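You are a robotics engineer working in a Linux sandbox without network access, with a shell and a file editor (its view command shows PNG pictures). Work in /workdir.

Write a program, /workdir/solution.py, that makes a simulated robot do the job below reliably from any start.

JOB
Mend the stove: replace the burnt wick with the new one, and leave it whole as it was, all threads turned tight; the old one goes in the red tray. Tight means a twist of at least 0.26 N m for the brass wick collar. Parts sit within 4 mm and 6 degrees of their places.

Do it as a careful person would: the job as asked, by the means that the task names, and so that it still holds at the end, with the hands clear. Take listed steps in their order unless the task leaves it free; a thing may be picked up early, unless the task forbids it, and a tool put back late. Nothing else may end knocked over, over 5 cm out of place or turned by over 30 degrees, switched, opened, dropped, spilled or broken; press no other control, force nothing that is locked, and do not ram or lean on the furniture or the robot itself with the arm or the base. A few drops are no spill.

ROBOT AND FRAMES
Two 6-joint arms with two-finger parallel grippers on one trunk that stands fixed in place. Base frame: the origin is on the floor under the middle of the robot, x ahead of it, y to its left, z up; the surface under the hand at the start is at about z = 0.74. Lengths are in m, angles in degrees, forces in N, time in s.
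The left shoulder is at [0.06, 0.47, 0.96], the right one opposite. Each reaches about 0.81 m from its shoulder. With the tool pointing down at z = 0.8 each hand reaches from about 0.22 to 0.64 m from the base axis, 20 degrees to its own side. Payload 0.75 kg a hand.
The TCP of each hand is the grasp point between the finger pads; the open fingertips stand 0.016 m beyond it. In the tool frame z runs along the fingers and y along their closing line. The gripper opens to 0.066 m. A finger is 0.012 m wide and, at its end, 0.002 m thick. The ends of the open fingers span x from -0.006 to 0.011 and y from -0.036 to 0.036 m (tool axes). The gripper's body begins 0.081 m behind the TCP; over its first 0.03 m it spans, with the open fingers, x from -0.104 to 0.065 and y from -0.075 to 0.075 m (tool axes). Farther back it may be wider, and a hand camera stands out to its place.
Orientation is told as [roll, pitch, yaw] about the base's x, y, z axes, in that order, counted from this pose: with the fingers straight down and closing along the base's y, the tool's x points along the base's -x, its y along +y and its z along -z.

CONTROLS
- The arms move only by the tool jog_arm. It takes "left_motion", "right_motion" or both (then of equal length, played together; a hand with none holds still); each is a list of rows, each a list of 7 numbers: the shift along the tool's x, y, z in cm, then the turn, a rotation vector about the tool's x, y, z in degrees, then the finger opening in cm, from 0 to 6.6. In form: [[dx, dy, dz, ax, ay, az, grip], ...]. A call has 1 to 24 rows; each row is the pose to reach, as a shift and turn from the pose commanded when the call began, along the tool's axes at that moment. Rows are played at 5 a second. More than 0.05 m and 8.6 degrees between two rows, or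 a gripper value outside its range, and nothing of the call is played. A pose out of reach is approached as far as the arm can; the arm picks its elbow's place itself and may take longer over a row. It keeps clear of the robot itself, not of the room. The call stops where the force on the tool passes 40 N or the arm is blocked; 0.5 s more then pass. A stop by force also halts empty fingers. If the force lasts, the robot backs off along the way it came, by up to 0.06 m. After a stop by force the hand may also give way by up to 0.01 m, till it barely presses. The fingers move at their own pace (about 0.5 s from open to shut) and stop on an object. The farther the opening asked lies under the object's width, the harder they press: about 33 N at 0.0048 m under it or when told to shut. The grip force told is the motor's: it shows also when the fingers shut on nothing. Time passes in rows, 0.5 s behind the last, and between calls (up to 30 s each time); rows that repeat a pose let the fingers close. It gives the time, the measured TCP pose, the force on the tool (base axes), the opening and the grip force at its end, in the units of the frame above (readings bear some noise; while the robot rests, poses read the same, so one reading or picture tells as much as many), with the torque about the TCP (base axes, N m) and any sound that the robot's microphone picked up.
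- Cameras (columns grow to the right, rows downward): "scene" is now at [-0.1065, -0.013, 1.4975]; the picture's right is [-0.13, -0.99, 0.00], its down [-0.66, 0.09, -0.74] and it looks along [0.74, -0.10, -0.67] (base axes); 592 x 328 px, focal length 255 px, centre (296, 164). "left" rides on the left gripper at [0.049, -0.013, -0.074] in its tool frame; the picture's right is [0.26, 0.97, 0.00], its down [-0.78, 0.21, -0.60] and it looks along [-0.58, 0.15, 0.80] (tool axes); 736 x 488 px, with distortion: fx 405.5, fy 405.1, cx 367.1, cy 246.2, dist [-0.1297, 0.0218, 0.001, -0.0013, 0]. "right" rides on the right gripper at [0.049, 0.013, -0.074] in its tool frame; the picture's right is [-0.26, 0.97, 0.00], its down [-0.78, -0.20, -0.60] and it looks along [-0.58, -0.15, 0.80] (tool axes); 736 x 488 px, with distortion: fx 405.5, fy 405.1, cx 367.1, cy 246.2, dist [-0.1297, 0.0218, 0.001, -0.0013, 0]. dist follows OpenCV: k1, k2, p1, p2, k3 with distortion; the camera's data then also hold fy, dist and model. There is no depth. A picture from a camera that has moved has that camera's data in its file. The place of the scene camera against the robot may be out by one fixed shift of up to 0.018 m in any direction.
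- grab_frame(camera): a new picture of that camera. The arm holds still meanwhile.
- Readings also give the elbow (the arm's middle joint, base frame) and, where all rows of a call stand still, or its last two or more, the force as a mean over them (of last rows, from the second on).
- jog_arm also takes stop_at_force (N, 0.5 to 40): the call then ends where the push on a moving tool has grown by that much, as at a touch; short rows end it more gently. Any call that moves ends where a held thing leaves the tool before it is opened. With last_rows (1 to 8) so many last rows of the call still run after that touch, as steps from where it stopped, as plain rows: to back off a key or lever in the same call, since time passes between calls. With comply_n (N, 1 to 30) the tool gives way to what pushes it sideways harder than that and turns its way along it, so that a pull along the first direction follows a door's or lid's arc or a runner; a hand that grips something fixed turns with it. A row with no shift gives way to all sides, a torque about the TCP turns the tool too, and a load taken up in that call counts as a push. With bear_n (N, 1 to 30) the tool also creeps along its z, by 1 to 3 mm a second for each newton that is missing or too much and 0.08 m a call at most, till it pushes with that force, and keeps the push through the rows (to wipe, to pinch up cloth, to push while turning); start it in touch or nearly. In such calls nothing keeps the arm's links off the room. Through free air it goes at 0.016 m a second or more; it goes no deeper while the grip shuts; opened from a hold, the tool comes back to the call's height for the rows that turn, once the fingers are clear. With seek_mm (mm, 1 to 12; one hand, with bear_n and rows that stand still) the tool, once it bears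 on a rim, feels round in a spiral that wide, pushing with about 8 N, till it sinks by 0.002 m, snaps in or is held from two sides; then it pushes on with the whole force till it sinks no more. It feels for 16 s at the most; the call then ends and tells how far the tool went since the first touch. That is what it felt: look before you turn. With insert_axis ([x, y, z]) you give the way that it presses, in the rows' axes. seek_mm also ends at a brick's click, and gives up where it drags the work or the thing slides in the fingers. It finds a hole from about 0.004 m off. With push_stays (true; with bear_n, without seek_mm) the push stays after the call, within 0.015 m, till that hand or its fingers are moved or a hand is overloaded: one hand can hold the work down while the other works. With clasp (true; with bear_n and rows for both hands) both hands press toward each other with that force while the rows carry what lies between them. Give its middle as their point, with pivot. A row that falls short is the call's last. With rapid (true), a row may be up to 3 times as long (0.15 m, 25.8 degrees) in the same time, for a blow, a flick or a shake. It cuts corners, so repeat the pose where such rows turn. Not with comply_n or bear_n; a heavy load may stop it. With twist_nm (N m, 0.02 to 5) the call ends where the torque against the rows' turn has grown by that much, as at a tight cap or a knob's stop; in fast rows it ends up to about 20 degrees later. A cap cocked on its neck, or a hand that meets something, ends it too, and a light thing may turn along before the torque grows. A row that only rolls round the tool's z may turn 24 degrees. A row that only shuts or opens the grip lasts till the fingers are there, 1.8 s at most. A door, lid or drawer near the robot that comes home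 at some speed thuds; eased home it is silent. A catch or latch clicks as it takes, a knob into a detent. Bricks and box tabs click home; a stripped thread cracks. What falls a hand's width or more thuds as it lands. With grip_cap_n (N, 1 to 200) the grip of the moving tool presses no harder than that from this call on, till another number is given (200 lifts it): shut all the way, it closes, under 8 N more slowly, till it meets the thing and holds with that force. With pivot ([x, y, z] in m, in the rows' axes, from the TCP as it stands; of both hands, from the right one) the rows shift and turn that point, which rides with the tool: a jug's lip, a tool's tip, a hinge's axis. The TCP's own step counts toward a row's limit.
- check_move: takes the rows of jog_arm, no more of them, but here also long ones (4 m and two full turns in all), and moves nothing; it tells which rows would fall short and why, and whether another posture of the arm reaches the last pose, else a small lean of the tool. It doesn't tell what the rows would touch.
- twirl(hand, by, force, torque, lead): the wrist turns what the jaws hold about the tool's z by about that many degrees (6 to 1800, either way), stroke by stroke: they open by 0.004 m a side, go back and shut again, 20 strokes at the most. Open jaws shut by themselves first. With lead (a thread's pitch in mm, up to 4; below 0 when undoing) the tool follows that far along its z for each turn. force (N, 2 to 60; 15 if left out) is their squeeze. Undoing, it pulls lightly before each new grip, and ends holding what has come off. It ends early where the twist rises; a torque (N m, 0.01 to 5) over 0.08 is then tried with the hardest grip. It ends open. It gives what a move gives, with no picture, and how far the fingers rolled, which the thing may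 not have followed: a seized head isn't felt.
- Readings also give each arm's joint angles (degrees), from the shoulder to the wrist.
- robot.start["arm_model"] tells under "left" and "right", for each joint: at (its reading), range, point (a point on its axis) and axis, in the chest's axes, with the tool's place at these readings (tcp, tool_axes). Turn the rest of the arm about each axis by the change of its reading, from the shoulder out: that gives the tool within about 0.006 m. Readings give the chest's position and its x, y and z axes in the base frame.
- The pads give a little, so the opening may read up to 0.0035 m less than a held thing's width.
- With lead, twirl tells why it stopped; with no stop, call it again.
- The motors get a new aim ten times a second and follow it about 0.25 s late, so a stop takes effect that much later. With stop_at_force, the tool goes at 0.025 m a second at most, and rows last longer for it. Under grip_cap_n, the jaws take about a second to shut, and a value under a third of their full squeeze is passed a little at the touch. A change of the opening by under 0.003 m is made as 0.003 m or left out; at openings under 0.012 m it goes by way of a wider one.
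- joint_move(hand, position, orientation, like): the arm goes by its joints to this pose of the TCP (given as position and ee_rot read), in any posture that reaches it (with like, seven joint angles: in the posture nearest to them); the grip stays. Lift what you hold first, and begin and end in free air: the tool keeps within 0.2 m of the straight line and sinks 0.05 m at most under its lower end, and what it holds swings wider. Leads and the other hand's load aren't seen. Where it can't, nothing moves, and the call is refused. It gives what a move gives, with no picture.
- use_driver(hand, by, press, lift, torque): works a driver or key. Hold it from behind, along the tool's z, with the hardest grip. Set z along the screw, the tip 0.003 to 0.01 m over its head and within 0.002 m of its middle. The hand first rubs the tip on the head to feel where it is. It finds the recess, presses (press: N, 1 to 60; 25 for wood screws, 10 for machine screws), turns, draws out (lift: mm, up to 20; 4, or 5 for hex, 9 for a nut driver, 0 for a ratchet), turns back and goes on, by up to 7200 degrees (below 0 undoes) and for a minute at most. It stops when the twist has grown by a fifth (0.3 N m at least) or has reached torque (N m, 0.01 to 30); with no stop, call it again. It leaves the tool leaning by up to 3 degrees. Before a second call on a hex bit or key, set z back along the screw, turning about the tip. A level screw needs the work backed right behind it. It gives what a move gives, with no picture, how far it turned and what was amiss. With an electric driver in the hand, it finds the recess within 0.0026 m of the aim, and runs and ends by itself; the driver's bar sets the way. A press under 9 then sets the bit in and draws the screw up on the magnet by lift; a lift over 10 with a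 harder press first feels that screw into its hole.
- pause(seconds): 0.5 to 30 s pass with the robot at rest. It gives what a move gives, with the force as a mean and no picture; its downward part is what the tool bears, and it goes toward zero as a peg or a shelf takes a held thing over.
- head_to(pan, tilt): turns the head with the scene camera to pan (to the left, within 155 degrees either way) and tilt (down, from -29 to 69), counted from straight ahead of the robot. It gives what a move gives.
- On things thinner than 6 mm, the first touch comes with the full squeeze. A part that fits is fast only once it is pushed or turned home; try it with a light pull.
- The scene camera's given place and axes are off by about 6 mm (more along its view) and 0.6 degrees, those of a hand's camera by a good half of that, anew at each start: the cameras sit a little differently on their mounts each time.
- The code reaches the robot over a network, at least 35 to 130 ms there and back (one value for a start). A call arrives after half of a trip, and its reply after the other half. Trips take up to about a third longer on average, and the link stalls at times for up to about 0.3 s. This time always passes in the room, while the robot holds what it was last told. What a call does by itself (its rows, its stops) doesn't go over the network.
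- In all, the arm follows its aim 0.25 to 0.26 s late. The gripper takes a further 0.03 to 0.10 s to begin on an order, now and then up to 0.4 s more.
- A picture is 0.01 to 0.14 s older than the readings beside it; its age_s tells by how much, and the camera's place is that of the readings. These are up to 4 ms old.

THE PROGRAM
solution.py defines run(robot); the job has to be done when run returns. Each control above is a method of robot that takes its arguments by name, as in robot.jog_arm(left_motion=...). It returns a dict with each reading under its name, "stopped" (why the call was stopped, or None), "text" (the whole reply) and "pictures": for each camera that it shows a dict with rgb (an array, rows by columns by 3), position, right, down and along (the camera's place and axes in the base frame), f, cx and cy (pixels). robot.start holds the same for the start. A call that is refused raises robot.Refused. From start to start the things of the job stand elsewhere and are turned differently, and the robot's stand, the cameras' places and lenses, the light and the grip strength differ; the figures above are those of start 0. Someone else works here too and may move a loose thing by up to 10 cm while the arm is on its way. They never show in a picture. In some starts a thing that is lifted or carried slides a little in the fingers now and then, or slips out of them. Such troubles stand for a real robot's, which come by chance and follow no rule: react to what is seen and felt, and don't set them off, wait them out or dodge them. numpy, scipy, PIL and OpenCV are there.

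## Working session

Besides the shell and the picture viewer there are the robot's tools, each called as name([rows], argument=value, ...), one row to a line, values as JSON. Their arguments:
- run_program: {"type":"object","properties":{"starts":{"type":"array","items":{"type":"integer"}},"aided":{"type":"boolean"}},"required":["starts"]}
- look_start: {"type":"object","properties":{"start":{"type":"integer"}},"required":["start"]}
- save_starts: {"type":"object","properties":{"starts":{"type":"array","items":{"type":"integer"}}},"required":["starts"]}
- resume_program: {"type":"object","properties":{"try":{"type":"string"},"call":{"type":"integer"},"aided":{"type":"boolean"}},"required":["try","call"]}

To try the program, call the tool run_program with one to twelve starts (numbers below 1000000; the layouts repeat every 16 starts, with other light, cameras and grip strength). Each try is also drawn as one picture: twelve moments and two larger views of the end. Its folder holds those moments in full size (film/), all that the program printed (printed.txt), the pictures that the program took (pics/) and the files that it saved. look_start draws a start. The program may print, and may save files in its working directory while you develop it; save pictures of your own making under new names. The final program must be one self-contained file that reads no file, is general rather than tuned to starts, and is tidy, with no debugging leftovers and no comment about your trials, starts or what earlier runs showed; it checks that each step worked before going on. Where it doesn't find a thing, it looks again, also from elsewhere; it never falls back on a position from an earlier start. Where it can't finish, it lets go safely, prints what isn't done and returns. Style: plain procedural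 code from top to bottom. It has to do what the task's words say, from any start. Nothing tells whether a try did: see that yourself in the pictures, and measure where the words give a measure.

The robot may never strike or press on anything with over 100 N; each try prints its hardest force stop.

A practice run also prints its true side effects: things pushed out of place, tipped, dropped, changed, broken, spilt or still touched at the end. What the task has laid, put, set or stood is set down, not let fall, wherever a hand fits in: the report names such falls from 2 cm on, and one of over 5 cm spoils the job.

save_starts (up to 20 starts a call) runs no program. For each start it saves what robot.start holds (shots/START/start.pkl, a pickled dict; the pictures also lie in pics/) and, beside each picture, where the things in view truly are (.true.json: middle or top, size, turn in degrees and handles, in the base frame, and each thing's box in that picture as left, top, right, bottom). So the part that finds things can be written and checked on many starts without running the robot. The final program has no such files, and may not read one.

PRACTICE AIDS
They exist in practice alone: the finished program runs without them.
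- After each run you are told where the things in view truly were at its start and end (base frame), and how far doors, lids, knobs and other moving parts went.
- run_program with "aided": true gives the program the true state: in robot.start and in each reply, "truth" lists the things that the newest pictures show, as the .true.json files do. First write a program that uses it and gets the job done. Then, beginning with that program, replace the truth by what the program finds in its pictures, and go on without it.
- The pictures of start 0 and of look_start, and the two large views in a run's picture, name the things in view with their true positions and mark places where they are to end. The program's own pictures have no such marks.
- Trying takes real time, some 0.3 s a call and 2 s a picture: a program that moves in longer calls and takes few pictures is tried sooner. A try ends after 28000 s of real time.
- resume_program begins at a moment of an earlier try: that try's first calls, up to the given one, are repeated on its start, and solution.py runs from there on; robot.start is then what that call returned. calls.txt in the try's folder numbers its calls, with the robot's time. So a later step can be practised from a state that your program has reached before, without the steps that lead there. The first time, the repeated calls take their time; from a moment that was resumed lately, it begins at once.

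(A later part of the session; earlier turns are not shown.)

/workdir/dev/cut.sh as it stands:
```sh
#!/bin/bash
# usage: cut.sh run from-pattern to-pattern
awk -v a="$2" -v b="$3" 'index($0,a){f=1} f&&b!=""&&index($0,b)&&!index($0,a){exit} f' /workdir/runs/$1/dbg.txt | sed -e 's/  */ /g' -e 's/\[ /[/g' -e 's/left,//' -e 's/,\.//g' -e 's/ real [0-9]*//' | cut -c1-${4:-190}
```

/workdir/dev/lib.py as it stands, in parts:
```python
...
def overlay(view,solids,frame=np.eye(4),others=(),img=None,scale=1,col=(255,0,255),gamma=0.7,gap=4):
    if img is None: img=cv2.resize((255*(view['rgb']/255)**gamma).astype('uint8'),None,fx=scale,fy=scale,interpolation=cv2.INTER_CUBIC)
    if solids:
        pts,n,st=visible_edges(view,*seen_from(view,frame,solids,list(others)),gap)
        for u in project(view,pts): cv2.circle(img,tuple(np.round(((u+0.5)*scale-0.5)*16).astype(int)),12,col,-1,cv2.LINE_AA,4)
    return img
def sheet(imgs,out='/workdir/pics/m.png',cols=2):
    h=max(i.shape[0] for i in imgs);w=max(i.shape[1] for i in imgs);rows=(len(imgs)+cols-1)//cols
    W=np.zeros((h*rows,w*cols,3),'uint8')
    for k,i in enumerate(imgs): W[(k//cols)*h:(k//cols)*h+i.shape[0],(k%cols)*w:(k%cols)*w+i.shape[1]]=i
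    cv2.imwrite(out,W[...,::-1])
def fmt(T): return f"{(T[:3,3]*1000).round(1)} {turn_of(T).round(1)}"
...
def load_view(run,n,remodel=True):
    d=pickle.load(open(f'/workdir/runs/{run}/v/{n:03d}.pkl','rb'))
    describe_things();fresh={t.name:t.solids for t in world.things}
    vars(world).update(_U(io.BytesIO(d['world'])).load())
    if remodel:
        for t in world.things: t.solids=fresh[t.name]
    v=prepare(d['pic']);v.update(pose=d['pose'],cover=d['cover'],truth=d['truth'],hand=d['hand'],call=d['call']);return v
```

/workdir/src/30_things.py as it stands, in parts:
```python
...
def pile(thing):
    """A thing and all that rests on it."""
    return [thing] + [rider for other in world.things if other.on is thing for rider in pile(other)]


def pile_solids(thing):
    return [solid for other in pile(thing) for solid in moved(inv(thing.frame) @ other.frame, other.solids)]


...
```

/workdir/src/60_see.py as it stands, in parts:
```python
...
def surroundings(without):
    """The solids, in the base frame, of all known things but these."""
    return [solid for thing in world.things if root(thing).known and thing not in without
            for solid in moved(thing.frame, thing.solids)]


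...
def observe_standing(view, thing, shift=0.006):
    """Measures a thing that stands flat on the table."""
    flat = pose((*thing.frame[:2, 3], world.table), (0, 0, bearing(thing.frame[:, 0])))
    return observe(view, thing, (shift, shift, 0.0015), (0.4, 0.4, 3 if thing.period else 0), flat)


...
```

```bash
cd /workdir && bash dev/cut.sh 019_start6 'bring(burnt wick' 'ENDX' 210 | grep -v "settle\|press(\|set_fingers\|lift_off\|let_go" | head -70; tail -12 runs/019_start6/dbg.txt | cut -c1-200
```

```text
bring(burnt wick,red tray) [call 167 t 350]
 plan_carry(burnt wick,red tray) -> None
 free_spot(0.024) -> [0.36 0.0042 0.7393]
 plan_carry(burnt wick,table) -> left lean 10
 pick_up(burnt wick) [call 167 t 350]
 travel(.) -> calls 1 p=[554.9 202.9 890. ] err=[-0.9 1.2 -0.7] 0.4deg F=[-1.8 0.8 0.1] Tz=0.05 gap=58.1 q6=1.2
 look 31 left call 169
 observe(.,tank) -> True sh 0.65 n 242 moved [-3.1 -0.1 2.5] [0. -0.3 0. ] at [549.6 204. 741.8] tilt 0.3 yaw -89.0 truth d=[11. 3. -26.] tilt 0 yaw -90.0
 observe(.,burnt wick) -> True sh 0.81 n 122 moved [0.5 -0.1 -2.3] [-0.1 0. 0. ] at [549.7 203.9 814.6] tilt 0.3 yaw -89.0 truth d=[2. 3. -0.] tilt 0 yaw -90.0
 move(.) -> calls 1 p=[551.5 202. 851.6] err=[-0.7 -0.6 -1.4] 0.2deg F=[2.2 -1.4 0.1] Tz=0.04 gap=58.1 q6=1.4
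 move(.,{'step': 0.007}) -> calls 1 p=[552.5 202.6 914.7] err=[0.3 0. -3.3] 0.5deg F=[4.4 -2.9 -0.7] Tz=-0.01 gap=38.4 q6=1.3
 set_down(table) [call 173 t 365]
 travel(.) -> calls 1 p=[362.3 1.3 796.8] err=[1. -0.9 -0.3] 0.2deg F=[2. -3.4 0.2] Tz=-0.02 gap=38.4 q6=0.8
 look 32 left call 175
 observe_held(.,left) -> True sh 0.88 n 122 moved [0.3 -1.1 0.4] [0.4 -0.1 0. ] at [361.5 2.4 759.3] tilt 0.5 yaw -117.8 truth d=[0. 5. -2.] tilt 0 yaw -117.0
 lower(.,0.0) [call 175 t 370]
 move(.) -> calls 1 p=[361.3 2.2 782.3] err=[0.4 -1.2 -0.5] 0.3deg F=[0.7 -0.6 0.1] Tz=0.01 gap=38.4 q6=0.5
 move(.,{'step': 0.004}) -> calls 1 p=[360.5 2. 776.4] err=[-0.5 -1.4 3.6] 0.3deg F=[-0.8 -0.2 0. ] Tz=0.01 gap=38.4 q6=0.5
 lower(.,0.0) -> True
 move(.) -> calls 1 p=[358.9 5.1 807.6] err=[-2.1 1.7 -4.2] 0.7deg F=[-1.2 1.9 -0.4] Tz=0.0 gap=58.1 q6=0.5
 look 33 left call 181
 observe(.,burnt wick) -> True sh 0.77 n 124 moved [-0.4 -2.4 -1.2] [0.1 -0.1 0. ] at [359.6 1.8 738.1] tilt 0.1 yaw -117.7 truth d=[1. 5. -2.] tilt 0 yaw -117.0
 plan_carry(burnt wick,red tray) -> right lean 10
 pick_up(right,burnt wick) [call 181 t 379]
 free_spot(0.1) -> [0.45 -0.296 0.7393]
 travel(.) -> calls 2 p=[361.9 499.9 1050.4] err=[1.9 -0.2 0.4] 0.3deg F=[1. -0.1 0.1] Tz=0.03 gap=66.1 q6=-4.5
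 travel(right) -> calls 1 p=[371.4 -307.4 841.8] err=[1.6 1.5 0.5] 0.4deg F=[1.8 0.3 -0.5] Tz=-0.01 gap=66.1 q6=3.4
 look 34 right call 185
 calibrate_mount(right) -> [52.1 12.5 -75.5] [-25.6 -33.5 100.9]
 travel(right) -> calls 1 p=[308.2 142.8 874.4] err=[-0.9 0.4 2.2] 0.2deg F=[-1.3 -5.1 0.3] Tz=-0.04 gap=66.1 q6=66.7
 look 35 right call 187
 sight_stove(.,{'first': False}) -> sh 0.62 n 185 moved [-0.1 -0.1 0. ] [-0. 0. -0.] at [549.6 204. 741.8] tilt 0.3 yaw -89.0 truth d=[11. 3. -26.] tilt 0 yaw -90.0
 solve_calibration(right,1.0) -> miss 1.11 off [0.03 -0.11 -0.11 -1.51 -4.3 0.57] shift [-18.2 -2.8 -6.2] stove [549.6 204. 741.8] [0. 0. 1.2] mount [0.1 -0. -0.8] [-0. 0.1 0. ]
 travel(right) -> calls 1 p=[387.9 48.4 932.3] err=[1.6 -1.4 -1. ] 0.3deg F=[1.9 2.1 0.4] Tz=0.0 gap=66.1 q6=2.8
 look 36 right call 189
 sight_stove(.,{'first': False}) -> sh 0.62 n 228 moved [-0. 0.1 0. ] [0.1 -0. 0.1] at [549.6 204. 741.8] tilt 0.0 yaw -88.8 truth d=[12. 3. -26.] tilt 0 yaw -90.0
 solve_calibration(right,1.0) -> miss 0.96 off [0.57 0.11 -0.23 -1.46 -3.66 1.28] shift [-12.5 -0.3 -2.9] stove [549.6 204. 741.8] [0. 0. 1.2] mount [0. 0.1 -0.5] [-0.2 0. 0. ]
 travel(right) -> calls 1 p=[417.8 79.3 891.6] err=[-0.8 0.4 1.6] 0.2deg F=[-1.4 -1.3 -0.6] Tz=0.0 gap=66.1 q6=1.6
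 look 37 right call 191
 sight_stove(.,{'first': False}) -> sh 0.63 n 236 moved [0. 0. -0.] [0. 0. 0.] at [549.6 204. 741.8] tilt 0.0 yaw -88.8 truth d=[12. 3. -26.] tilt 0 yaw -90.0
 solve_calibration(right,1.0) -> miss 0.97 off [0.39 -0.07 -0.19 -1.33 -3.74 1.05] shift [-14.3 0.5 -3.8] stove [549.7 203.9 741.7] [0. 0. 1.3] mount [0. 0.1 -0.2] [-0.1 -0.1 -0.1]
 travel(right) -> calls 1 p=[360.8 3.9 808.8] err=[-0.4 -0.3 -2.8] 0.2deg F=[1.6 1.7 -0.8] Tz=-0.02 gap=58.1 q6=-2.4
 look 38 right call 193
 observe(.,burnt wick) -> True sh 0.74 n 121 moved [-0.3 -3. -1. ] [0.2 -0.6 -0. ] at [359.6 -1.2 737.1] tilt 0.7 yaw -117.7 truth d=[0. 2. -3.] tilt 0 yaw -117.0
 move(right) -> calls 1 p=[359.5 1.1 774.4] err=[-1.2 -0.1 -1.2] 0.2deg F=[-1. 0.5 -0.1] Tz=0.01 gap=58.1 q6=-2.5
 move(right,{'step': 0.007}) -> calls 1 p=[360.6 -0.1 794.3] err=[-0.1 -1.3 -3.8] 0.5deg F=[0.2 -1.5 -0.7] Tz=-0.05 gap=38.4 q6=-2.3
 set_down(right,red tray) [call 197 t 414]
 !! set_down(right,red tray) the burnt wick cannot be set on the red tray with this grip
 set_down(right,red tray) [call 197 t 414]
 !! set_down(right,red tray) the burnt wick cannot be set on the red tray with this grip
 put_aside(right) [call 197 t 414]
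 free_spot(0.024) -> [0.35 -0.0061 0.7393]
 set_down(right,table) [call 197 t 414]
 travel(right) -> calls 1 p=[354.3 -3.1 796.1] err=[2.2 -0.4 -1.7] 0.3deg F=[0.7 1. -1. ] Tz=0.03 gap=38.4 q6=-2.5
 look 39 right call 199
 observe_held(.,right) -> True sh 0.88 n 126 moved [0.4 0. 0.3] [0.1 -0.1 0.1] at [352.7 -6.6 757.9] tilt 0.2 yaw -117.4 truth d=[1. 1. -2.] tilt 1 yaw -117.0
 lower(right,0.0) [call 199 t 417]
 move(right) -> calls 1 p=[351.3 -4.7 783.1] err=[-0.5 -2.1 -0.4] 0.5deg F=[-1.4 -3.1 0. ] Tz=0.0 gap=38.4 q6=-2.5
 move(right,{'step': 0.004}) -> calls 1 p=[353.3 0.4 775.8] err=[1.6 3. 2.3] 0.9deg F=[1.3 1.7 -0.1] Tz=-0.03 gap=38.4 q6=-2.3
 lower(right,0.0) -> True
 move(right) -> calls 1 p=[350.4 -5. 809.3] err=[-1.4 -2.4 -3.2] 0.6deg F=[-1.7 -2.9 0.5] Tz=-0.02 gap=58.5 q6=-2.5
 look 40 right call 206
 observe(.,burnt wick) -> True sh 0.77 n 120 moved [1.5 3. -2.1] [0.2 -0.6 0. ] at [351.8 -3. 737.2] tilt 0.6 yaw -117.4 truth d=[1. 2. -3.] tilt 0 yaw -117.0
 plan_carry(burnt wick,red tray) -> right lean 10
 pick_up(right,burnt wick) [call 206 t 428]
 travel(right) -> calls 1 p=[353.3 -1.4 809.2] err=[0.4 -0.7 -1.6] 0.1deg F=[1.5 2. -0.1] Tz=0.01 gap=58.5 q6=-2.3
 look 41 right call 208
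 observe(.,burnt wick) -> True sh 0.74 n 120 moved [0.1 -0.4 -0.4] [-0. -0.3 -0. ] at [351.9 -3.5 736.8] tilt 0.9 yaw -117.4 truth d=[1. 1. -3.] tilt 0 yaw -117.0
 move(right) -> calls 1 p=[354. -0.6 775. ] err=[1. 0.5 -0.4] 0.1deg F=[1.3 2.8 -1.4] Tz=-0.03 gap=58.5 q6=-2.1
 move(right,{'step': 0.007}) -> calls 1 p=[353. -2.5 796.9] err=[0.1 -1.4 -1.4] 0.4deg F=[-1.4 -2.1 -1. ] Tz=0.03 gap=38.4 q6=-2.1
    observe(.,red tray,.,.,.) -> True sh 0.66 n 107 moved [ 0.9  1.4 -2. ] [-0.2 -0.2  1.3] at [534.7 -78.9 737.3] tilt 0.3 yaw -56.9 truth d=[-2. -1. -3.] tilt 0 yaw -57.0
    observe(.,burnt wick,.,.) -> True sh 0.78 n 71 moved [-0.1 -0.1  0. ] [-0.4  0.3 -0. ] at [534.5 -79.2 741.4] tilt 0.6 yaw -134.8 truth d=[ 2.  1. -3.] tilt 0 yaw -133.0
  in_place burnt wick red tray True [-0.3 -0.1  0. ] [ -0.4   0.2 -78. ]
bring(new wick,tank) [call 252 t 510 real 745]
  plan_carry(new wick,tank) -> None
  free_spot(0.024,.,.,.) -> [0.36   0.0039 0.7393]
  plan_carry(new wick,table) -> None
  free_spot(0.024,.,.,.) -> [0.36   0.0039 0.7393]
  plan_carry(new wick,table) -> None
  !! bring(new wick,tank) the new wick cannot be brought to its place from where it is
travel(right,.) ->  calls 1 p=[ 360.9 -498.1 1049.7] err=[ 0.9  1.8 -0.3] 0.4deg F=[-0.3  0.3  0.2] Tz=-0.03 gap=66.1 q6=-7.4
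END calls 253 t 515.9 real 748 cpu 28
```

```bash
cd /workdir && cat > dev/t30.py <<'E'
import json,glob,pickle,numpy as np
seen={}
for f in sorted(glob.glob('/workdir/shots/*/pics/000_scene.true.json')+glob.glob('/workdir/shots/*/*scene.true.json')):
    s=int(f.split('/')[3]); t=json.load(open(f))
    t=t if isinstance(t,list) else t.get('things',t)
    d={x['name']:x for x in t}
    g=lambda n: next((np.round(x['centre'][:2],3) for k,x in d.items() if n in k and 'centre' in x and 'goal' not in k),None)
    seen[s]=(g('chimney'),g('red tray'),g('new wick'))
for s in sorted(seen): print(s,*seen[s])
st=pickle.load(open(sorted(glob.glob('/workdir/shots/*/start.pkl'))[0],'rb'))
for h in('left','right'):
    m=st['arm_model'][h];print(h);[print(' ',k,m[k]) for k in m]
E
python3 dev/t30.py
```

```text
0 [0.55 0.15] [ 0.544 -0.225] [0.382 0.047]
1 [0.55 0.25] [ 0.359 -0.046] [0.537 0.062]
2 [0.55 0.25] [0.533 0.032] [0.328 0.069]
3 [0.55 0.2 ] [ 0.536 -0.007] [0.313 0.023]
4 [0.55 0.3 ] [ 0.604 -0.051] [0.459 0.044]
5 [0.55 0.3 ] [0.547 0.028] [0.387 0.225]
6 [0.55 0.2 ] [ 0.536 -0.078] [0.599 0.053]
7 [0.55 0.25] [ 0.575 -0.007] [0.387 0.021]
8 [0.55 0.3 ] [0.552 0.035] [0.348 0.071]
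9 [0.55 0.2 ] [0.581 0.015] [0.398 0.026]
10 [0.55 0.25] [ 0.527 -0.009] [ 0.398 -0.048]
11 [0.55 0.2 ] [ 0.583 -0.153] [ 0.413 -0.036]
12 [0.55 0.15] [ 0.373 -0.14 ] [ 0.529 -0.108]
13 [0.55 0.25] [0.377 0.055] [0.582 0.096]
14 [0.55 0.3 ] None [0.506 0.081]
15 [0.6  0.25] [0.388 0.103] [0.612 0.061]
left
  at [50.02, 6.87, 0.0, 77.3, 0.1, 97.13, 49.8]
  range [[-175.0, 175.0], [-104.0, 70.0], [0.0, 0.0], [2.0, 178.0], [-175.0, 175.0], [-105.0, 126.0], [-175.0, 175.0]]
  point [[0.06, 0.47, -0.048], [0.06, 0.47, 0.0], [0.06, 0.47, 0.0], [0.121, 0.3972, 0.2907], [0.2489, 0.2448, 0.311], [0.3128, 0.1685, 0.3212], [0.3112, 0.1702, 0.2165]]
  axis [[0.0, 0.0, -1.0], [0.7662, 0.6426, 0.0], [0.0, 0.0, 0.0], [0.7662, 0.6426, 0.0], [-0.6393, 0.7622, -0.1016], [0.7663, 0.6424, -0.0018], [0.016, -0.0162, 0.9997]]
  slides [False, False, False, False, False, False, False]
  tcp [0.3097, 0.1718, 0.1215]
  tool_axes [[-0.9999, 0.003, 0.0152], [0.0033, 0.9999, 0.0161], [-0.0152, 0.0162, -0.9998]]
right
  at [54.83, 30.83, 0.0, 51.21, 0.09, 99.27, 54.35]
  range [[-175.0, 175.0], [-104.0, 70.0], [0.0, 0.0], [2.0, 178.0], [-175.0, 175.0], [-105.0, 126.0], [-175.0, 175.0]]
  point [[0.06, -0.47, -0.0481], [0.06, -0.47, 0.0], [0.06, -0.47, 0.0], [0.178, -0.3025, 0.2271], [0.2921, -0.1406, 0.2548], [0.3492, -0.0597, 0.2686], [0.3477, -0.0615, 0.1639]]
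  axis [[0.0, 0.0, 1.0], [-0.8174, 0.5761, 0.0], [0.0, 0.0, 0.0], [-0.8174, 0.5761, 0.0], [0.5705, 0.8095, 0.1385], [-0.8175, 0.5759, 0.0016], [-0.0145, -0.0178, -0.9997]]
  slides [False, False, False, False, False, False, False]
  tcp [0.3464, -0.0632, 0.0689]
  tool_axes [[-0.9999, -0.0076, 0.0138], [-0.0079, 0.9998, -0.0177], [-0.0137, -0.0178, -0.9997]]
```

```bash
cd /workdir && bash dev/cut.sh 019_start5 'bring(burnt wick' 'ENDX' 200 | grep -v "settle\|press(\|set_fingers\|lift_off\|let_go" | tail -32; echo; bash dev/cut.sh 019_start4 'bring(burnt wick' 'bring(new wick' 200 | grep -B6 -A6 "not where" | head -30
```

```text
 travel(.) -> calls 1 p=[545.4 27.3 829.1] err=[-0.2 0.7 -0.5] 0.3deg F=[-1.7 2.4 -1. ] Tz=0.04 gap=38.5 q6=1.4
 look 32 left call 166
 observe_held(.,left) -> True sh 0.86 n 170 moved [1.9 0.8 0.5] [-0.3 -1.1 -0.2] at [544.8 28.5 790.1] tilt 1.1 yaw -114.9 truth d=[1. 4. -2.] tilt 1 yaw -115.0
 observe(.,red tray) -> False sh 0.32 n 14 moved [-15.5 -1.9 -0.6] [-0. 0. 3.1] at [542.8 27.2 740. ] tilt 0.1 yaw -74.1 truth d=[-4. -1. -0.] tilt 0 yaw 112.0
 !! set_down(red tray) the red tray is not where it was
 put_aside(left) [call 166 t 350]
 free_spot(0.024) -> [0.48 0.1338 0.7393]
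 set_down(table) [call 166 t 350]
 travel(.) -> calls 1 p=[481.3 132.4 796.7] err=[-0.1 -0.1 -1.5] 0.4deg F=[-0.2 0. -0.3] Tz=0.02 gap=38.5 q6=0.4
 look 33 left call 168
 observe_held(.,left) -> True sh 0.67 n 117 moved [0.1 -0.1 -0.1] [-0.1 0. -0. ] at [479.8 133.7 757.6] tilt 0.4 yaw -111.0 truth d=[2. 5. -1.] tilt 0 yaw -111.0
 lower(.,0.0) [call 168 t 354]
 move(.) -> calls 1 p=[482.7 132.9 783.8] err=[1.4 0.4 -0.5] 0.2deg F=[0.5 0.3 -0.7] Tz=0.0 gap=38.4 q6=1.0
 move(.,{'step': 0.004}) -> calls 1 p=[485.1 129.8 781.7] err=[3.8 -2.7 7.4] 1.0deg F=[-0.8 0.5 3.9] Tz=0.01 gap=38.4 q6=0.3
 lower(.,0.0) -> True
 move(.) -> calls 1 p=[479.2 133.2 809.5] err=[-2.1 0.7 -3.8] 0.6deg F=[-1.5 0.5 -0.6] Tz=-0.01 gap=58.4 q6=1.6
 look 34 left call 174
 observe(.,burnt wick) -> True sh 0.70 n 95 moved [4.8 -3.1 3.1] [0.1 0.2 -0. ] at [484.8 130.8 742.3] tilt 0.2 yaw -111.1 truth d=[2. 5. -2.] tilt 0 yaw -111.0
 find(red tray) [call 174 t 363]
 inspect(red tray,0.16,0.32) [call 174 t 363]
 travel(.) -> calls 1 p=[414.7 94.2 937.2] err=[-1. 1.1 -2.8] 0.2deg F=[-3.1 3.5 -1.4] Tz=0.01 gap=66.0 q6=5.6
 look 35 left call 176
 search(.,red tray,0.16) -> ['sh 0.77 li 0.65 n 79 [500. 110. 739.] tilt 0 yaw 23', 'sh 0.77 li 0.65 n 78 [500. 111. 739.] tilt 0 yaw 23']
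 inspect(red tray,0.16,0.32) -> True
 plan_carry(burnt wick,red tray) -> None
 free_spot(0.024) -> [0.32 -0.0662 0.7393]
 plan_carry(burnt wick,table) -> None
 free_spot(0.024) -> [0.36 -0.0662 0.7393]
 plan_carry(burnt wick,table) -> None
 !! bring(burnt wick,red tray) the burnt wick cannot be brought to its place from where it is
travel(.) -> calls 1 p=[359.2 498.5 1048.7] err=[-0.9 -1.3 -1.4] 0.2deg F=[-1. -0.6 -1.6] Tz=0.01 gap=66.0 q6=-2.9
END calls 177 t 372.9 cpu 22

 look 39 right call 210
 sight_stove(.,{'first': False}) -> sh 0.64 n 194 moved [0. -0. -0.] [-0. -0. -0.1] at [548.8 299.7 740.9] tilt 0.0 yaw -88.4 truth d=[12. -2. -27.] tilt 0 yaw -89.0
 solve_calibration(right,1.0) -> miss 0.58 off [0.2 -0.29 -0.14 -0.98 -1.76 -0.64] shift [-8.1 -3.3 -6.4] stove [548.8 299.7 740.9] [0. 0. 1.7] mount [0.1 -0.1 -1.4] [-0.2 0. -0. ]
 travel(right) -> calls 1 p=[364.2 -1.3 815.1] err=[1.5 0.9 -1. ] 0.3deg F=[1.3 1.6 -1.2] Tz=0.05 gap=58.1 q6=-0.5
 look 40 right call 212
 observe(.,burnt wick) -> False sh 0.03 n 3 moved [4.2 -0.5 0.3] [0. -0. 0.] at [361.4 -4.4 741.6] tilt 0.2 yaw -126.8 truth d=[26. -90. 2.] tilt 0 yaw -118.0
 !! pick_up(right,burnt wick) the burnt wick is not where it was
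 find(burnt wick) [call 212 t 449]
 inspect(burnt wick,0.16,0.32) [call 212 t 449]
 travel(right) -> calls 1 p=[262.2 -98.9 935.5] err=[-0.3 -0.4 -3.7] 0.5deg F=[0.9 1.8 -1.2] Tz=0.03 gap=66.0 q6=4.3
 look 41 right call 214
 search(.,burnt wick,0.16) -> ['sh 0.83 li 0.91 n 50 [332. 84. 741.] tilt 0 yaw -0', 'sh 0.84 li 0.84 n 50 [332. 84. 741.] tilt 0 yaw -0']
 inspect(burnt wick,0.16,0.32) -> True
```

```bash
cd /workdir && for s in 8; do bash dev/cut.sh 019_start$s 'unscrew_collar' 'bring(wick collar,table' 200 | grep "observe(.,tank\|roll\|collar_height\|press(1\|set_fingers(0" | cut -c1-170; echo;  bash dev/cut.sh 019_start$s 'run_collar_down' 'bring(flame' 200 | grep "observe(.,tank\|roll\|collar_height\|press(1\|press(4\|set_fingers(0\|#" | cut -c1-170; done
```

```text
 observe(.,tank) -> True sh 0.64 n 280 moved [-0.9 -0.3 -0.4] [-0.3 0. 0.2] at [550.5 297.3 739.4] tilt 0.3 yaw -89.7 truth d=[11. -4. -28.] tilt 0 yaw -90.0
 roll(-162.7935) -> calls 1 p=[549.8 298.5 842.5] err=[-0.7 0.6 -2.7] 0.6deg F=[-2. 1.5 -0.9] Tz=0.02 gap=61.9 q6=-159.6
 observe(.,tank) -> True sh 0.54 n 270 moved [0.7 1. -0.3] [0.1 -0.5 -1.7] at [551.4 298.4 739.5] tilt 0.5 yaw -91.4 truth d=[12. -3. -28.] tilt 0 yaw -90.0
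 set_fingers(0.0,200.0) -> calls 1 p=[550.2 298.1 845.2] err=[-0.4 -0. -0.2] 0.0deg F=[0.9 -0.3 0.1] Tz=0.04 gap=47.2 q6=-160.0
 collar_height() -> -0.14
 press(10.0) -> calls 1 p=[550.4 298.1 845.1] err=[-0.2 -0.1 -0.2] 0.2deg F=[4. -0.4 8.7] Tz=-0.04 gap=47.2 q6=-160.0
 roll(18.0,{'step': 3}) -> calls 1 p=[550.4 298.1 845.1] err=[-0.2 -0.1 -0.3] 0.4deg F=[-2.7 1.4 3.7] Tz=-0.08 gap=47.2 q6=-142.4
 roll(302.0163,{'step': 15}) -> calls 1 p=[550.3 298.4 846.7] err=[-0.3 0.2 1.3] 0.7deg F=[2.2 -0.1 1.3] Tz=-0.13 gap=47.2 q6=159.4
 roll(-319.393) -> calls 1 p=[550.7 298. 846.9] err=[0.4 -0.4 0.2] 0.4deg F=[-2. -0.1 -0.5] Tz=0.0 gap=64.1 q6=-159.6
 observe(.,tank) -> True sh 0.56 n 284 moved [-0.7 0.5 0.2] [0.4 -0.2 0.9] at [550.8 299.1 740. ] tilt 0.5 yaw -90.6 truth d=[12. -2. -28.] tilt 0 yaw -90.0
 set_fingers(0.0,200.0) -> calls 1 p=[549.9 298.2 846.7] err=[-0.6 -0.1 -0.7] 0.1deg F=[3.2 -1.6 2.2] Tz=-0.01 gap=46.8 q6=-159.9
 collar_height() -> 1.43
 roll(320.0762,{'step': 15}) -> calls 1 p=[550.2 298.5 848.8] err=[-0.3 0.2 1.4] 0.4deg F=[1.1 -0.2 1.8] Tz=-0.11 gap=46.8 q6=159.6
 roll(-319.6165) -> calls 1 p=[550.8 298.3 848.8] err=[0.6 -0.2 -0.1] 0.4deg F=[0.4 -1.4 1.1] Tz=0.04 gap=63.7 q6=-159.6
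 observe(.,tank) -> True sh 0.57 n 303 moved [-0.5 -0. -0.1] [0.4 -0.1 -0.1] at [550.4 299.3 739.8] tilt 0.4 yaw -90.6 truth d=[11. -2. -28.] tilt 0 yaw -90.0
 set_fingers(0.0,200.0) -> calls 1 p=[550.2 298.3 849.4] err=[-0.1 -0.2 0.1] 0.2deg F=[0.5 0.8 0.4] Tz=0.02 gap=46.4 q6=-160.1
 collar_height() -> 3.55
 roll(320.0662,{'step': 15}) -> calls 1 p=[550.4 298.3 851.1] err=[0.1 -0.3 1.8] 0.7deg F=[-0.2 0. 2.5] Tz=-0.1 gap=46.4 q6=159.4
 roll(-319.3676) -> calls 1 p=[551.1 298.3 852.1] err=[0.8 0. 1. ] 0.4deg F=[-3.3 0.4 -0.1] Tz=0.07 gap=64.4 q6=-159.6
 observe(.,tank) -> True sh 0.60 n 331 moved [-0.2 -0.3 -0.1] [0.4 -0. -0.1] at [550.2 299.2 739.7] tilt 0.4 yaw -90.7 truth d=[11. -2. -28.] tilt 0 yaw -90.0
 set_fingers(0.0,200.0) -> calls 1 p=[550.7 298.4 851.5] err=[0.6 -0.2 0.6] 0.3deg F=[-1.2 0.2 -1.2] Tz=0.02 gap=46.4 q6=-160.2
 collar_height() -> 5.26
 roll(320.0995,{'step': 15}) -> calls 1 p=[550.9 298.2 852.8] err=[0.7 -0.4 1.8] 0.5deg F=[0.6 -0.9 -0.1] Tz=-0.07 gap=46.4 q6=159.5
 observe(.,tank) -> True sh 0.61 n 115 moved [1.2 -0.5 2.2] [0.2 0.6 -0. ] at [551.1 298.8 742. ] tilt 0.8 yaw -90.7 truth d=[12. -2. -26.] tilt 0 yaw -90.0
 collar_height() -> 19.41

 observe(.,tank) -> True sh 0.78 n 401 moved [-0.2 -0.4 0. ] [0.4 -0.2 0.5] at [550.8 298.4 739.8] tilt 0.4 yaw -90.2 truth d=[12. -3. -28.] tilt 0 yaw -90.0
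 roll(157.1407) -> calls 1 p=[548.8 297.2 849.1] err=[-1.8 -0.6 -2.6] 0.3deg F=[-0.2 0.3 0.2] Tz=-0.04 gap=64.4 q6=159.9
 observe(.,tank) -> True sh 0.63 n 413 moved [0. -0.3 0.3] [-0.1 -0.2 -0.3] at [551. 298.1 740.2] tilt 0.2 yaw -90.6 truth d=[12. -3. -27.] tilt 0 yaw -90.0
 set_fingers(0.0,200.0) -> calls 1 p=[549.1 298.8 850.9] err=[-1.5 0.6 -1.1] 0.3deg F=[-2.7 2.2 0.2] Tz=-0.01 gap=46.4 q6=160.1
 collar_height() -> 5.8
 press(4.0) -> calls 1 p=[548.8 299. 850.6] err=[-1.7 0.8 -1.4] 0.3deg F=[-3. 1.9 -0.1] Tz=-0.07 gap=46.4 q6=160.1
 roll(-320.0,{'step': 14, 'twist_nm': 0.15}) -> calls 2 p=[545.3 295.9 849.3] err=[-5.2 -2.3 -2.6] 1.2deg F=[-3. 0.4 1.3] Tz=0.11 gap=46.4 q6=-159.2
 roll(319.1836) -> calls 1 p=[544.4 296. 847.5] err=[-0.9 0. -1.8] 0.2deg F=[-1. 0.2 0. ] Tz=-0.07 gap=64.4 q6=159.8
 observe(.,tank) -> True sh 0.36 n 222 moved [0.6 -0.8 0.1] [-0.4 -0.9 -1.4] at [552.1 297. 740. ] tilt 1.0 yaw -92.0 truth d=[17. -3. -28.] tilt 0 yaw -94.0
 set_fingers(0.0,200.0) -> calls 1 p=[548.3 294.1 849.5] err=[-2.1 -3.7 -0.7] 0.4deg F=[1.5 -1.9 0.5] Tz=0.05 gap=46.4 q6=159.6
 collar_height() -> 4.31
 press(4.0) -> calls 1 p=[548.4 294.1 849.3] err=[-2. -3.7 -1. ] 0.3deg F=[3.2 -2. 4.6] Tz=0.11 gap=46.4 q6=159.6
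 roll(-320.0,{'step': 14, 'twist_nm': 0.15}) -> calls 2 p=[547.7 294.8 848. ] err=[-2.6 -3. -2.3] 0.2deg F=[-2.8 0.1 -0.3] Tz=0.12 gap=46.4 q6=-160.0
 roll(320.0093) -> calls 1 p=[546.9 293.8 846.8] err=[-0.9 -1. -1.2] 0.4deg F=[-2.1 0.7 -0.2] Tz=-0.06 gap=64.4 q6=159.7
 observe(.,tank) -> True sh 0.39 n 234 moved [-6.5 -2.6 0.5] [-0.1 0.3 -3.4] at [545.4 294.3 740.3] tilt 0.3 yaw -95.4 truth d=[12. -4. -27.] tilt 0 yaw -94.0
 set_fingers(0.0,200.0) -> calls 1 p=[545. 295.5 847.4] err=[-0.9 1. -1.2] 0.1deg F=[2.5 -0.9 0. ] Tz=-0.05 gap=46.8 q6=160.1
 collar_height() -> 2.27
 press(4.0) -> calls 1 p=[545.3 295.4 847.2] err=[-0.7 0.9 -1.3] 0.1deg F=[0.3 0. 0.3] Tz=-0.06 gap=46.8 q6=160.1
 roll(-320.0,{'step': 7, 'twist_nm': 0.15}) -> calls 3 p=[541.7 292.2 845.7] err=[-4.3 -2.3 -2.9] 0.9deg F=[-1.4 -1.1 2.6] Tz=0.08 gap=46.8 q6=-159.4
 roll(319.4314) -> calls 1 p=[541.4 292.4 844.3] err=[-0.3 0.1 -1.4] 0.3deg F=[0.2 0.1 -0.6] Tz=-0.06 gap=63.7 q6=159.7
 observe(.,tank) -> True sh 0.36 n 211 moved [-2.9 -2.1 0.6] [0. 0.3 -3.4] at [542.4 292.3 740.4] tilt 0.3 yaw -98.8 truth d=[12. -5. -27.] tilt 0 yaw -98.0
 set_fingers(0.0,200.0) -> calls 1 p=[542.9 292.3 846.2] err=[-0.1 0. -0.2] 0.2deg F=[0.6 0. 0.1] Tz=0.02 gap=47.2 q6=160.1
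 collar_height() -> 0.06
 press(4.0) -> calls 1 p=[542.9 292.3 846.2] err=[-0. 0. -0.3] 0.2deg F=[2.1 0.2 2.8] Tz=-0.02 gap=47.2 q6=160.1
 # 286 jog_arm stopped: stopped in row 8 (left hand): the torque grew by the amount asked; the commanded pose is now the measured one {}
 roll(-320.0,{'step': 7, 'twist_nm': 0.15}) -> stopped in row 8 (le calls 2 p=[541.7 293.5 845.1] err=[0. 0. 0.] 0.0deg F=[-2.3 0.8 0.3] Tz=-0.22 gap=46.4 q6=-35.8
 roll(55.7819) -> calls 1 p=[541.2 293.1 845.3] err=[-0.6 -0.4 0.2] 0.2deg F=[-1.4 1.3 -0.8] Tz=-0.06 gap=64.4 q6=20.1
 observe(.,tank) -> True sh 0.41 n 235 moved [-0.8 -0.5 1.2] [0. 0. -0.1] at [541.6 291.8 741. ] tilt 0.0 yaw -98.9 truth d=[11. -5. -27.] tilt 0 yaw -98.0
 set_fingers(0.0,200.0) -> calls 1 p=[540.5 292.3 846.3] err=[-1.2 0.5 0.7] 0.3deg F=[-2.7 0.6 0.4] Tz=0.06 gap=46.8 q6=20.1
 press(12.0) -> calls 1 p=[540.6 292.2 846.5] err=[-1. 0.5 0.9] 0.3deg F=[-1.1 1.4 8.7] Tz=0.02 gap=46.8 q6=20.1
 roll(-2.0) -> calls 1 p=[540.6 292.3 846.4] err=[-1.1 0.6 0.9] 1.0deg F=[-5.4 1.7 8.3] Tz=0.2 gap=46.8 q6=19.0
 roll(-2.0) -> calls 1 p=[540.8 292.5 846.3] err=[-0.8 0.7 0.8] 1.3deg F=[-5.3 1.9 9. ] Tz=0.29 gap=46.8 q6=17.2
 roll(-2.0) -> calls 1 p=[540.9 292.6 846.3] err=[-0.8 0.9 0.7] 1.3deg F=[-4. 1.7 9.8] Tz=0.37 gap=46.8 q6=15.3
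 roll(-2.0) -> calls 1 p=[540.9 292.8 846.3] err=[-0.7 1.1 0.7] 1.6deg F=[-0.7 -0.7 11.4] Tz=0.47 gap=46.8 q6=13.5
 roll(-2.0) -> calls 1 p=[540.9 292.8 846.3] err=[-0.7 1.1 0.7] 1.9deg F=[-1.1 -0.9 11.3] Tz=0.56 gap=46.8 q6=11.8
 roll(2.0) -> calls 1 p=[540.9 292.7 846.3] err=[-0.8 1. 0.7] 0.4deg F=[-3. 1.7 10.2] Tz=-0.01 gap=46.8 q6=11.8
 observe(.,tank) -> True sh 0.71 n 355 moved [0.4 -0.1 0.8] [0.1 0.1 0.2] at [542. 291.7 740.6] tilt 0.1 yaw -98.6 truth d=[11. -5. -27.] tilt 0 yaw -98.0
 collar_height() -> -1.13
```

```bash
cd /workdir && grep -n "^ *look" runs/019_start8/dbg.txt | sed -n '38,50p' | tr '\n' ';'; grep -n "run_collar_down\|tighten_collar" runs/019_start8/dbg.txt; cat > dev/t31.py <<'E'
exec(open('/workdir/dev/lib.py').read())
ims=[]
for run,n,name in eval(sys.argv[1]):
    v=load_view(run,n);th=getattr(world,name)
    r=observe_standing(v,th,0.004)
    ims.append(overlay(v,pile_solids(th),th.frame,surroundings(pile(th)),scale=0.8));print(run,n,r,fmt(th.frame))
sheet(ims)
E
export OMP_NUM_THREADS=1 OPENBLAS_NUM_THREADS=1; python3 dev/t31.py "[('019_start8',41,'tank'),('019_start8',42,'tank'),('019_start8',43,'tank'),('019_start5',32,'tray')]"
```

```text
344:    look 38 left call 219;358:    look 39 left call 232;365:    look 40 left call 234;370:    look 41 left call 237;384:    look 42 left call 251;398:    look 43 left call 264;412:    look 44 left call 279;428:    look 45 left call 290;445:  look 46 left call 308;453:    look 47 left call 310;463:    look 48 left call 319;477:    look 49 left call 332;485:    look 50 left call 334;362:run_collar_down(left) [call 232 t 469 real 690]
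422:tighten_collar(left,0.11) [call 286 t 585 real 860]
019_start8 41 True [551.  298.1 740.1] [-0.1 -0.2 -0.6]
019_start8 42 True [552.1 297.  740. ] [-0.4 -0.9 -2. ]
019_start8 43 True [545.4 294.3 740.3] [-0.1  0.3 -5.4]
019_start5 32 False [542.8  27.2 740. ] [ 0.  -0.1 15.9]
```

View /workdir/pics/m.png

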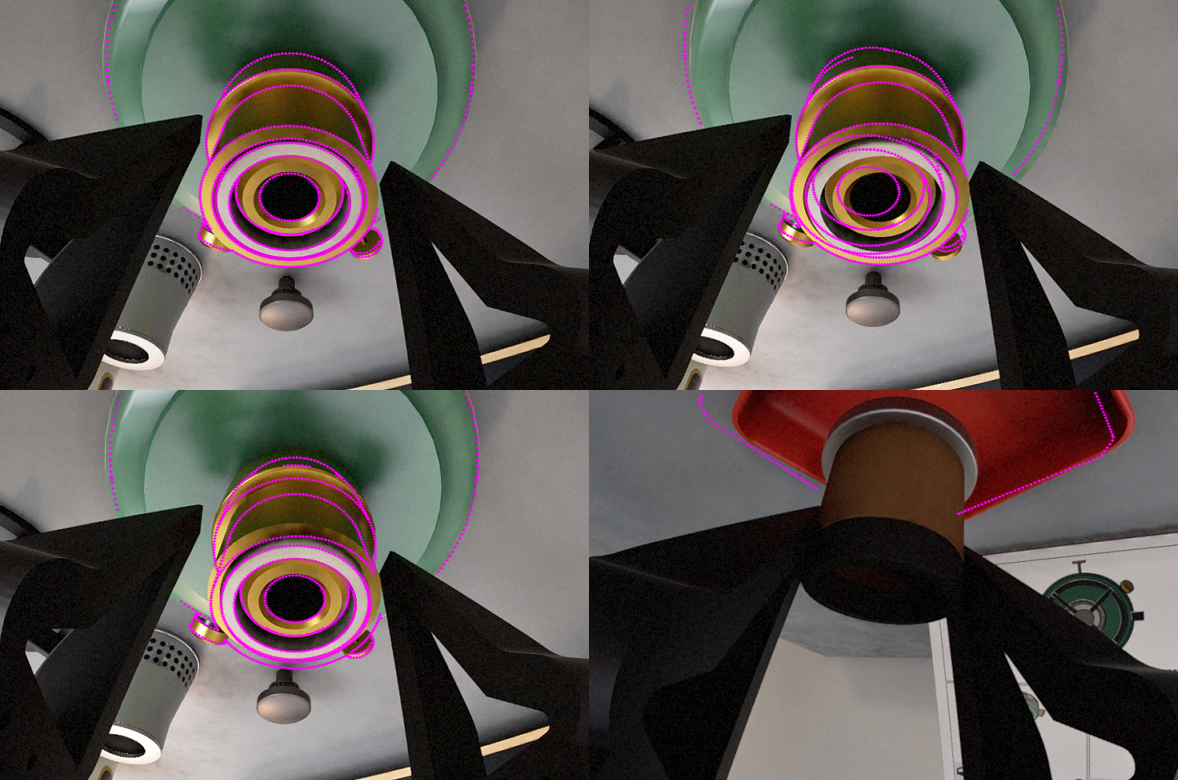

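```bash
cd /workdir && cat > dev/t32.py <<'E'
exec(open('/workdir/dev/lib.py').read())
for run in sys.argv[1:]:
    fs=sorted(glob.glob(f'/workdir/runs/{run}/v/*.pkl'));T={}
    for f in fs[-12:]:
        for k,x in pickle.load(open(f,'rb'))['truth'].items():
            if 'centre' in x and 'goal' not in k: T[k]=x
    g=lambda n: next((x for k,x in T.items() if n in k),None)
    tank=g('tank');a=np.radians(tank['yaw']+90);ax=np.array(tank['centre'][:2])+np.array([np.cos(a)*0.0118+np.sin(a)*0.001,np.sin(a)*0.0118-np.cos(a)*0.001])
    print(run,'tank',(ax*1000).round(1),tank['yaw'],' '.join(f"{n}:{((np.array(g(n)['centre'][:2])-ax)*1000).round(0)}{'' if n not in('chimney','pan rest') else round((g(n)['yaw']-tank['yaw']+45)%90-45)}" for n in('new wick','spreader','cone','chimney','top plate','pan rest') if g(n)))
E
export OMP_NUM_THREADS=1 OPENBLAS_NUM_THREADS=1; python3 dev/t32.py 019_start{3,4,8,9,10,11,13} 017_start{0,1,7,15}; for s in 3 4 8 9 10 11 13; do bash dev/cut.sh 019_start$s 'tighten_collar' 'bring(flame' | grep "roll(-2\|tighten" | sed -e 's/.*Tz=//' -e 's/ gap.*//' | tr '\n' ' '; echo; done
```

```text
019_start3 tank [549.8 200. ] -90.0 new wick:[ 0. -1.] spreader:[0. 0.] cone:[-1.  1.] chimney:[ 1. -1.]2 top plate:[0. 0.] pan rest:[0. 0.]-1
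019_start4 tank [544.7 298.2] -94.0 new wick:[1. 1.] spreader:[0. 1.] cone:[-1.  2.] chimney:[-1.  1.]2 top plate:[-2.  1.] pan rest:[-3. -0.]1
019_start8 tank [542.5 294.4] -98.0 new wick:[-1. -0.] spreader:[-2. -0.] cone:[ 0. -1.] chimney:[-2.  1.]-1 top plate:[-3.  2.] pan rest:[-3.  3.]0
019_start9 tank [548.8 199.8] -91.0 new wick:[ 0. -1.] spreader:[-1. -1.] cone:[1. 0.] chimney:[-1.  0.]4 top plate:[-1.  2.] pan rest:[0. 3.]1
019_start10 tank [548.7 250.4] -93.0 new wick:[-1. -0.] spreader:[ 0. -1.] cone:[-2. -1.] chimney:[-1. -0.]2 top plate:[-2. -0.] pan rest:[-4. -0.]0
019_start11 tank [548.8 199.8] -91.0 new wick:[-2. -1.] spreader:[-1.  0.] cone:[-1. -2.] chimney:[-2. -1.]3 top plate:[-3.  0.] pan rest:[-2.  1.]1
019_start13 tank [547.8 250.6] -92.0 new wick:[ 0. -1.] spreader:[-1. -1.] cone:[-2.  0.] chimney:[-2.  0.]2 top plate:[-3.  0.] pan rest:[-2.  0.]1
017_start0 tank [552.8 151.6] -92.0 spreader:[-2.  0.] cone:[-2.  0.] chimney:[-1.  1.]3 top plate:[0. 0.] pan rest:[1. 1.]2
017_start1 tank [552.8 251.6] -92.0 new wick:[ 0. -1.] spreader:[-1. -1.] cone:[0. 0.] chimney:[ 1. -1.]-3 top plate:[ 2. -2.] pan rest:[ 2. -2.]-1
017_start7 tank [551.8 251.6] -92.0 new wick:[ 0. -1.] spreader:[-1. -1.] cone:[0. 0.] chimney:[0. 0.]1 top plate:[1. 1.] pan rest:[1. 0.]0
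017_start15 tank [600.8 250. ] -90.0 new wick:[  11. -189.] spreader:[-1.  0.] cone:[-1.  0.] chimney:[-1.  0.]0 top plate:[-1.  0.] pan rest:[-1.  0.]0
tighten_collar(0.085) [call 331 t 672] 0.07 0.07 0.22 0.3 0.39 0.41 0.44 0.5 
tighten_collar(0.06) [call 399 t 836] 0.24 0.34 0.41 0.52 
tighten_collar(0.11) [call 286 t 585] 0.2 0.29 0.37 0.47 0.56 
tighten_collar(0.1) [call 317 t 659] 0.51 
tighten_collar(0.09) [call 275 t 564] 0.36 0.31 0.22 0.46 0.52 
tighten_collar(0.07) [call 305 t 635] 0.29 0.09 0.27 0.3 0.22 0.45 0.51 
tighten_collar(0.13) [call 272 t 569] 0.27 0.39 0.44 0.54 
```

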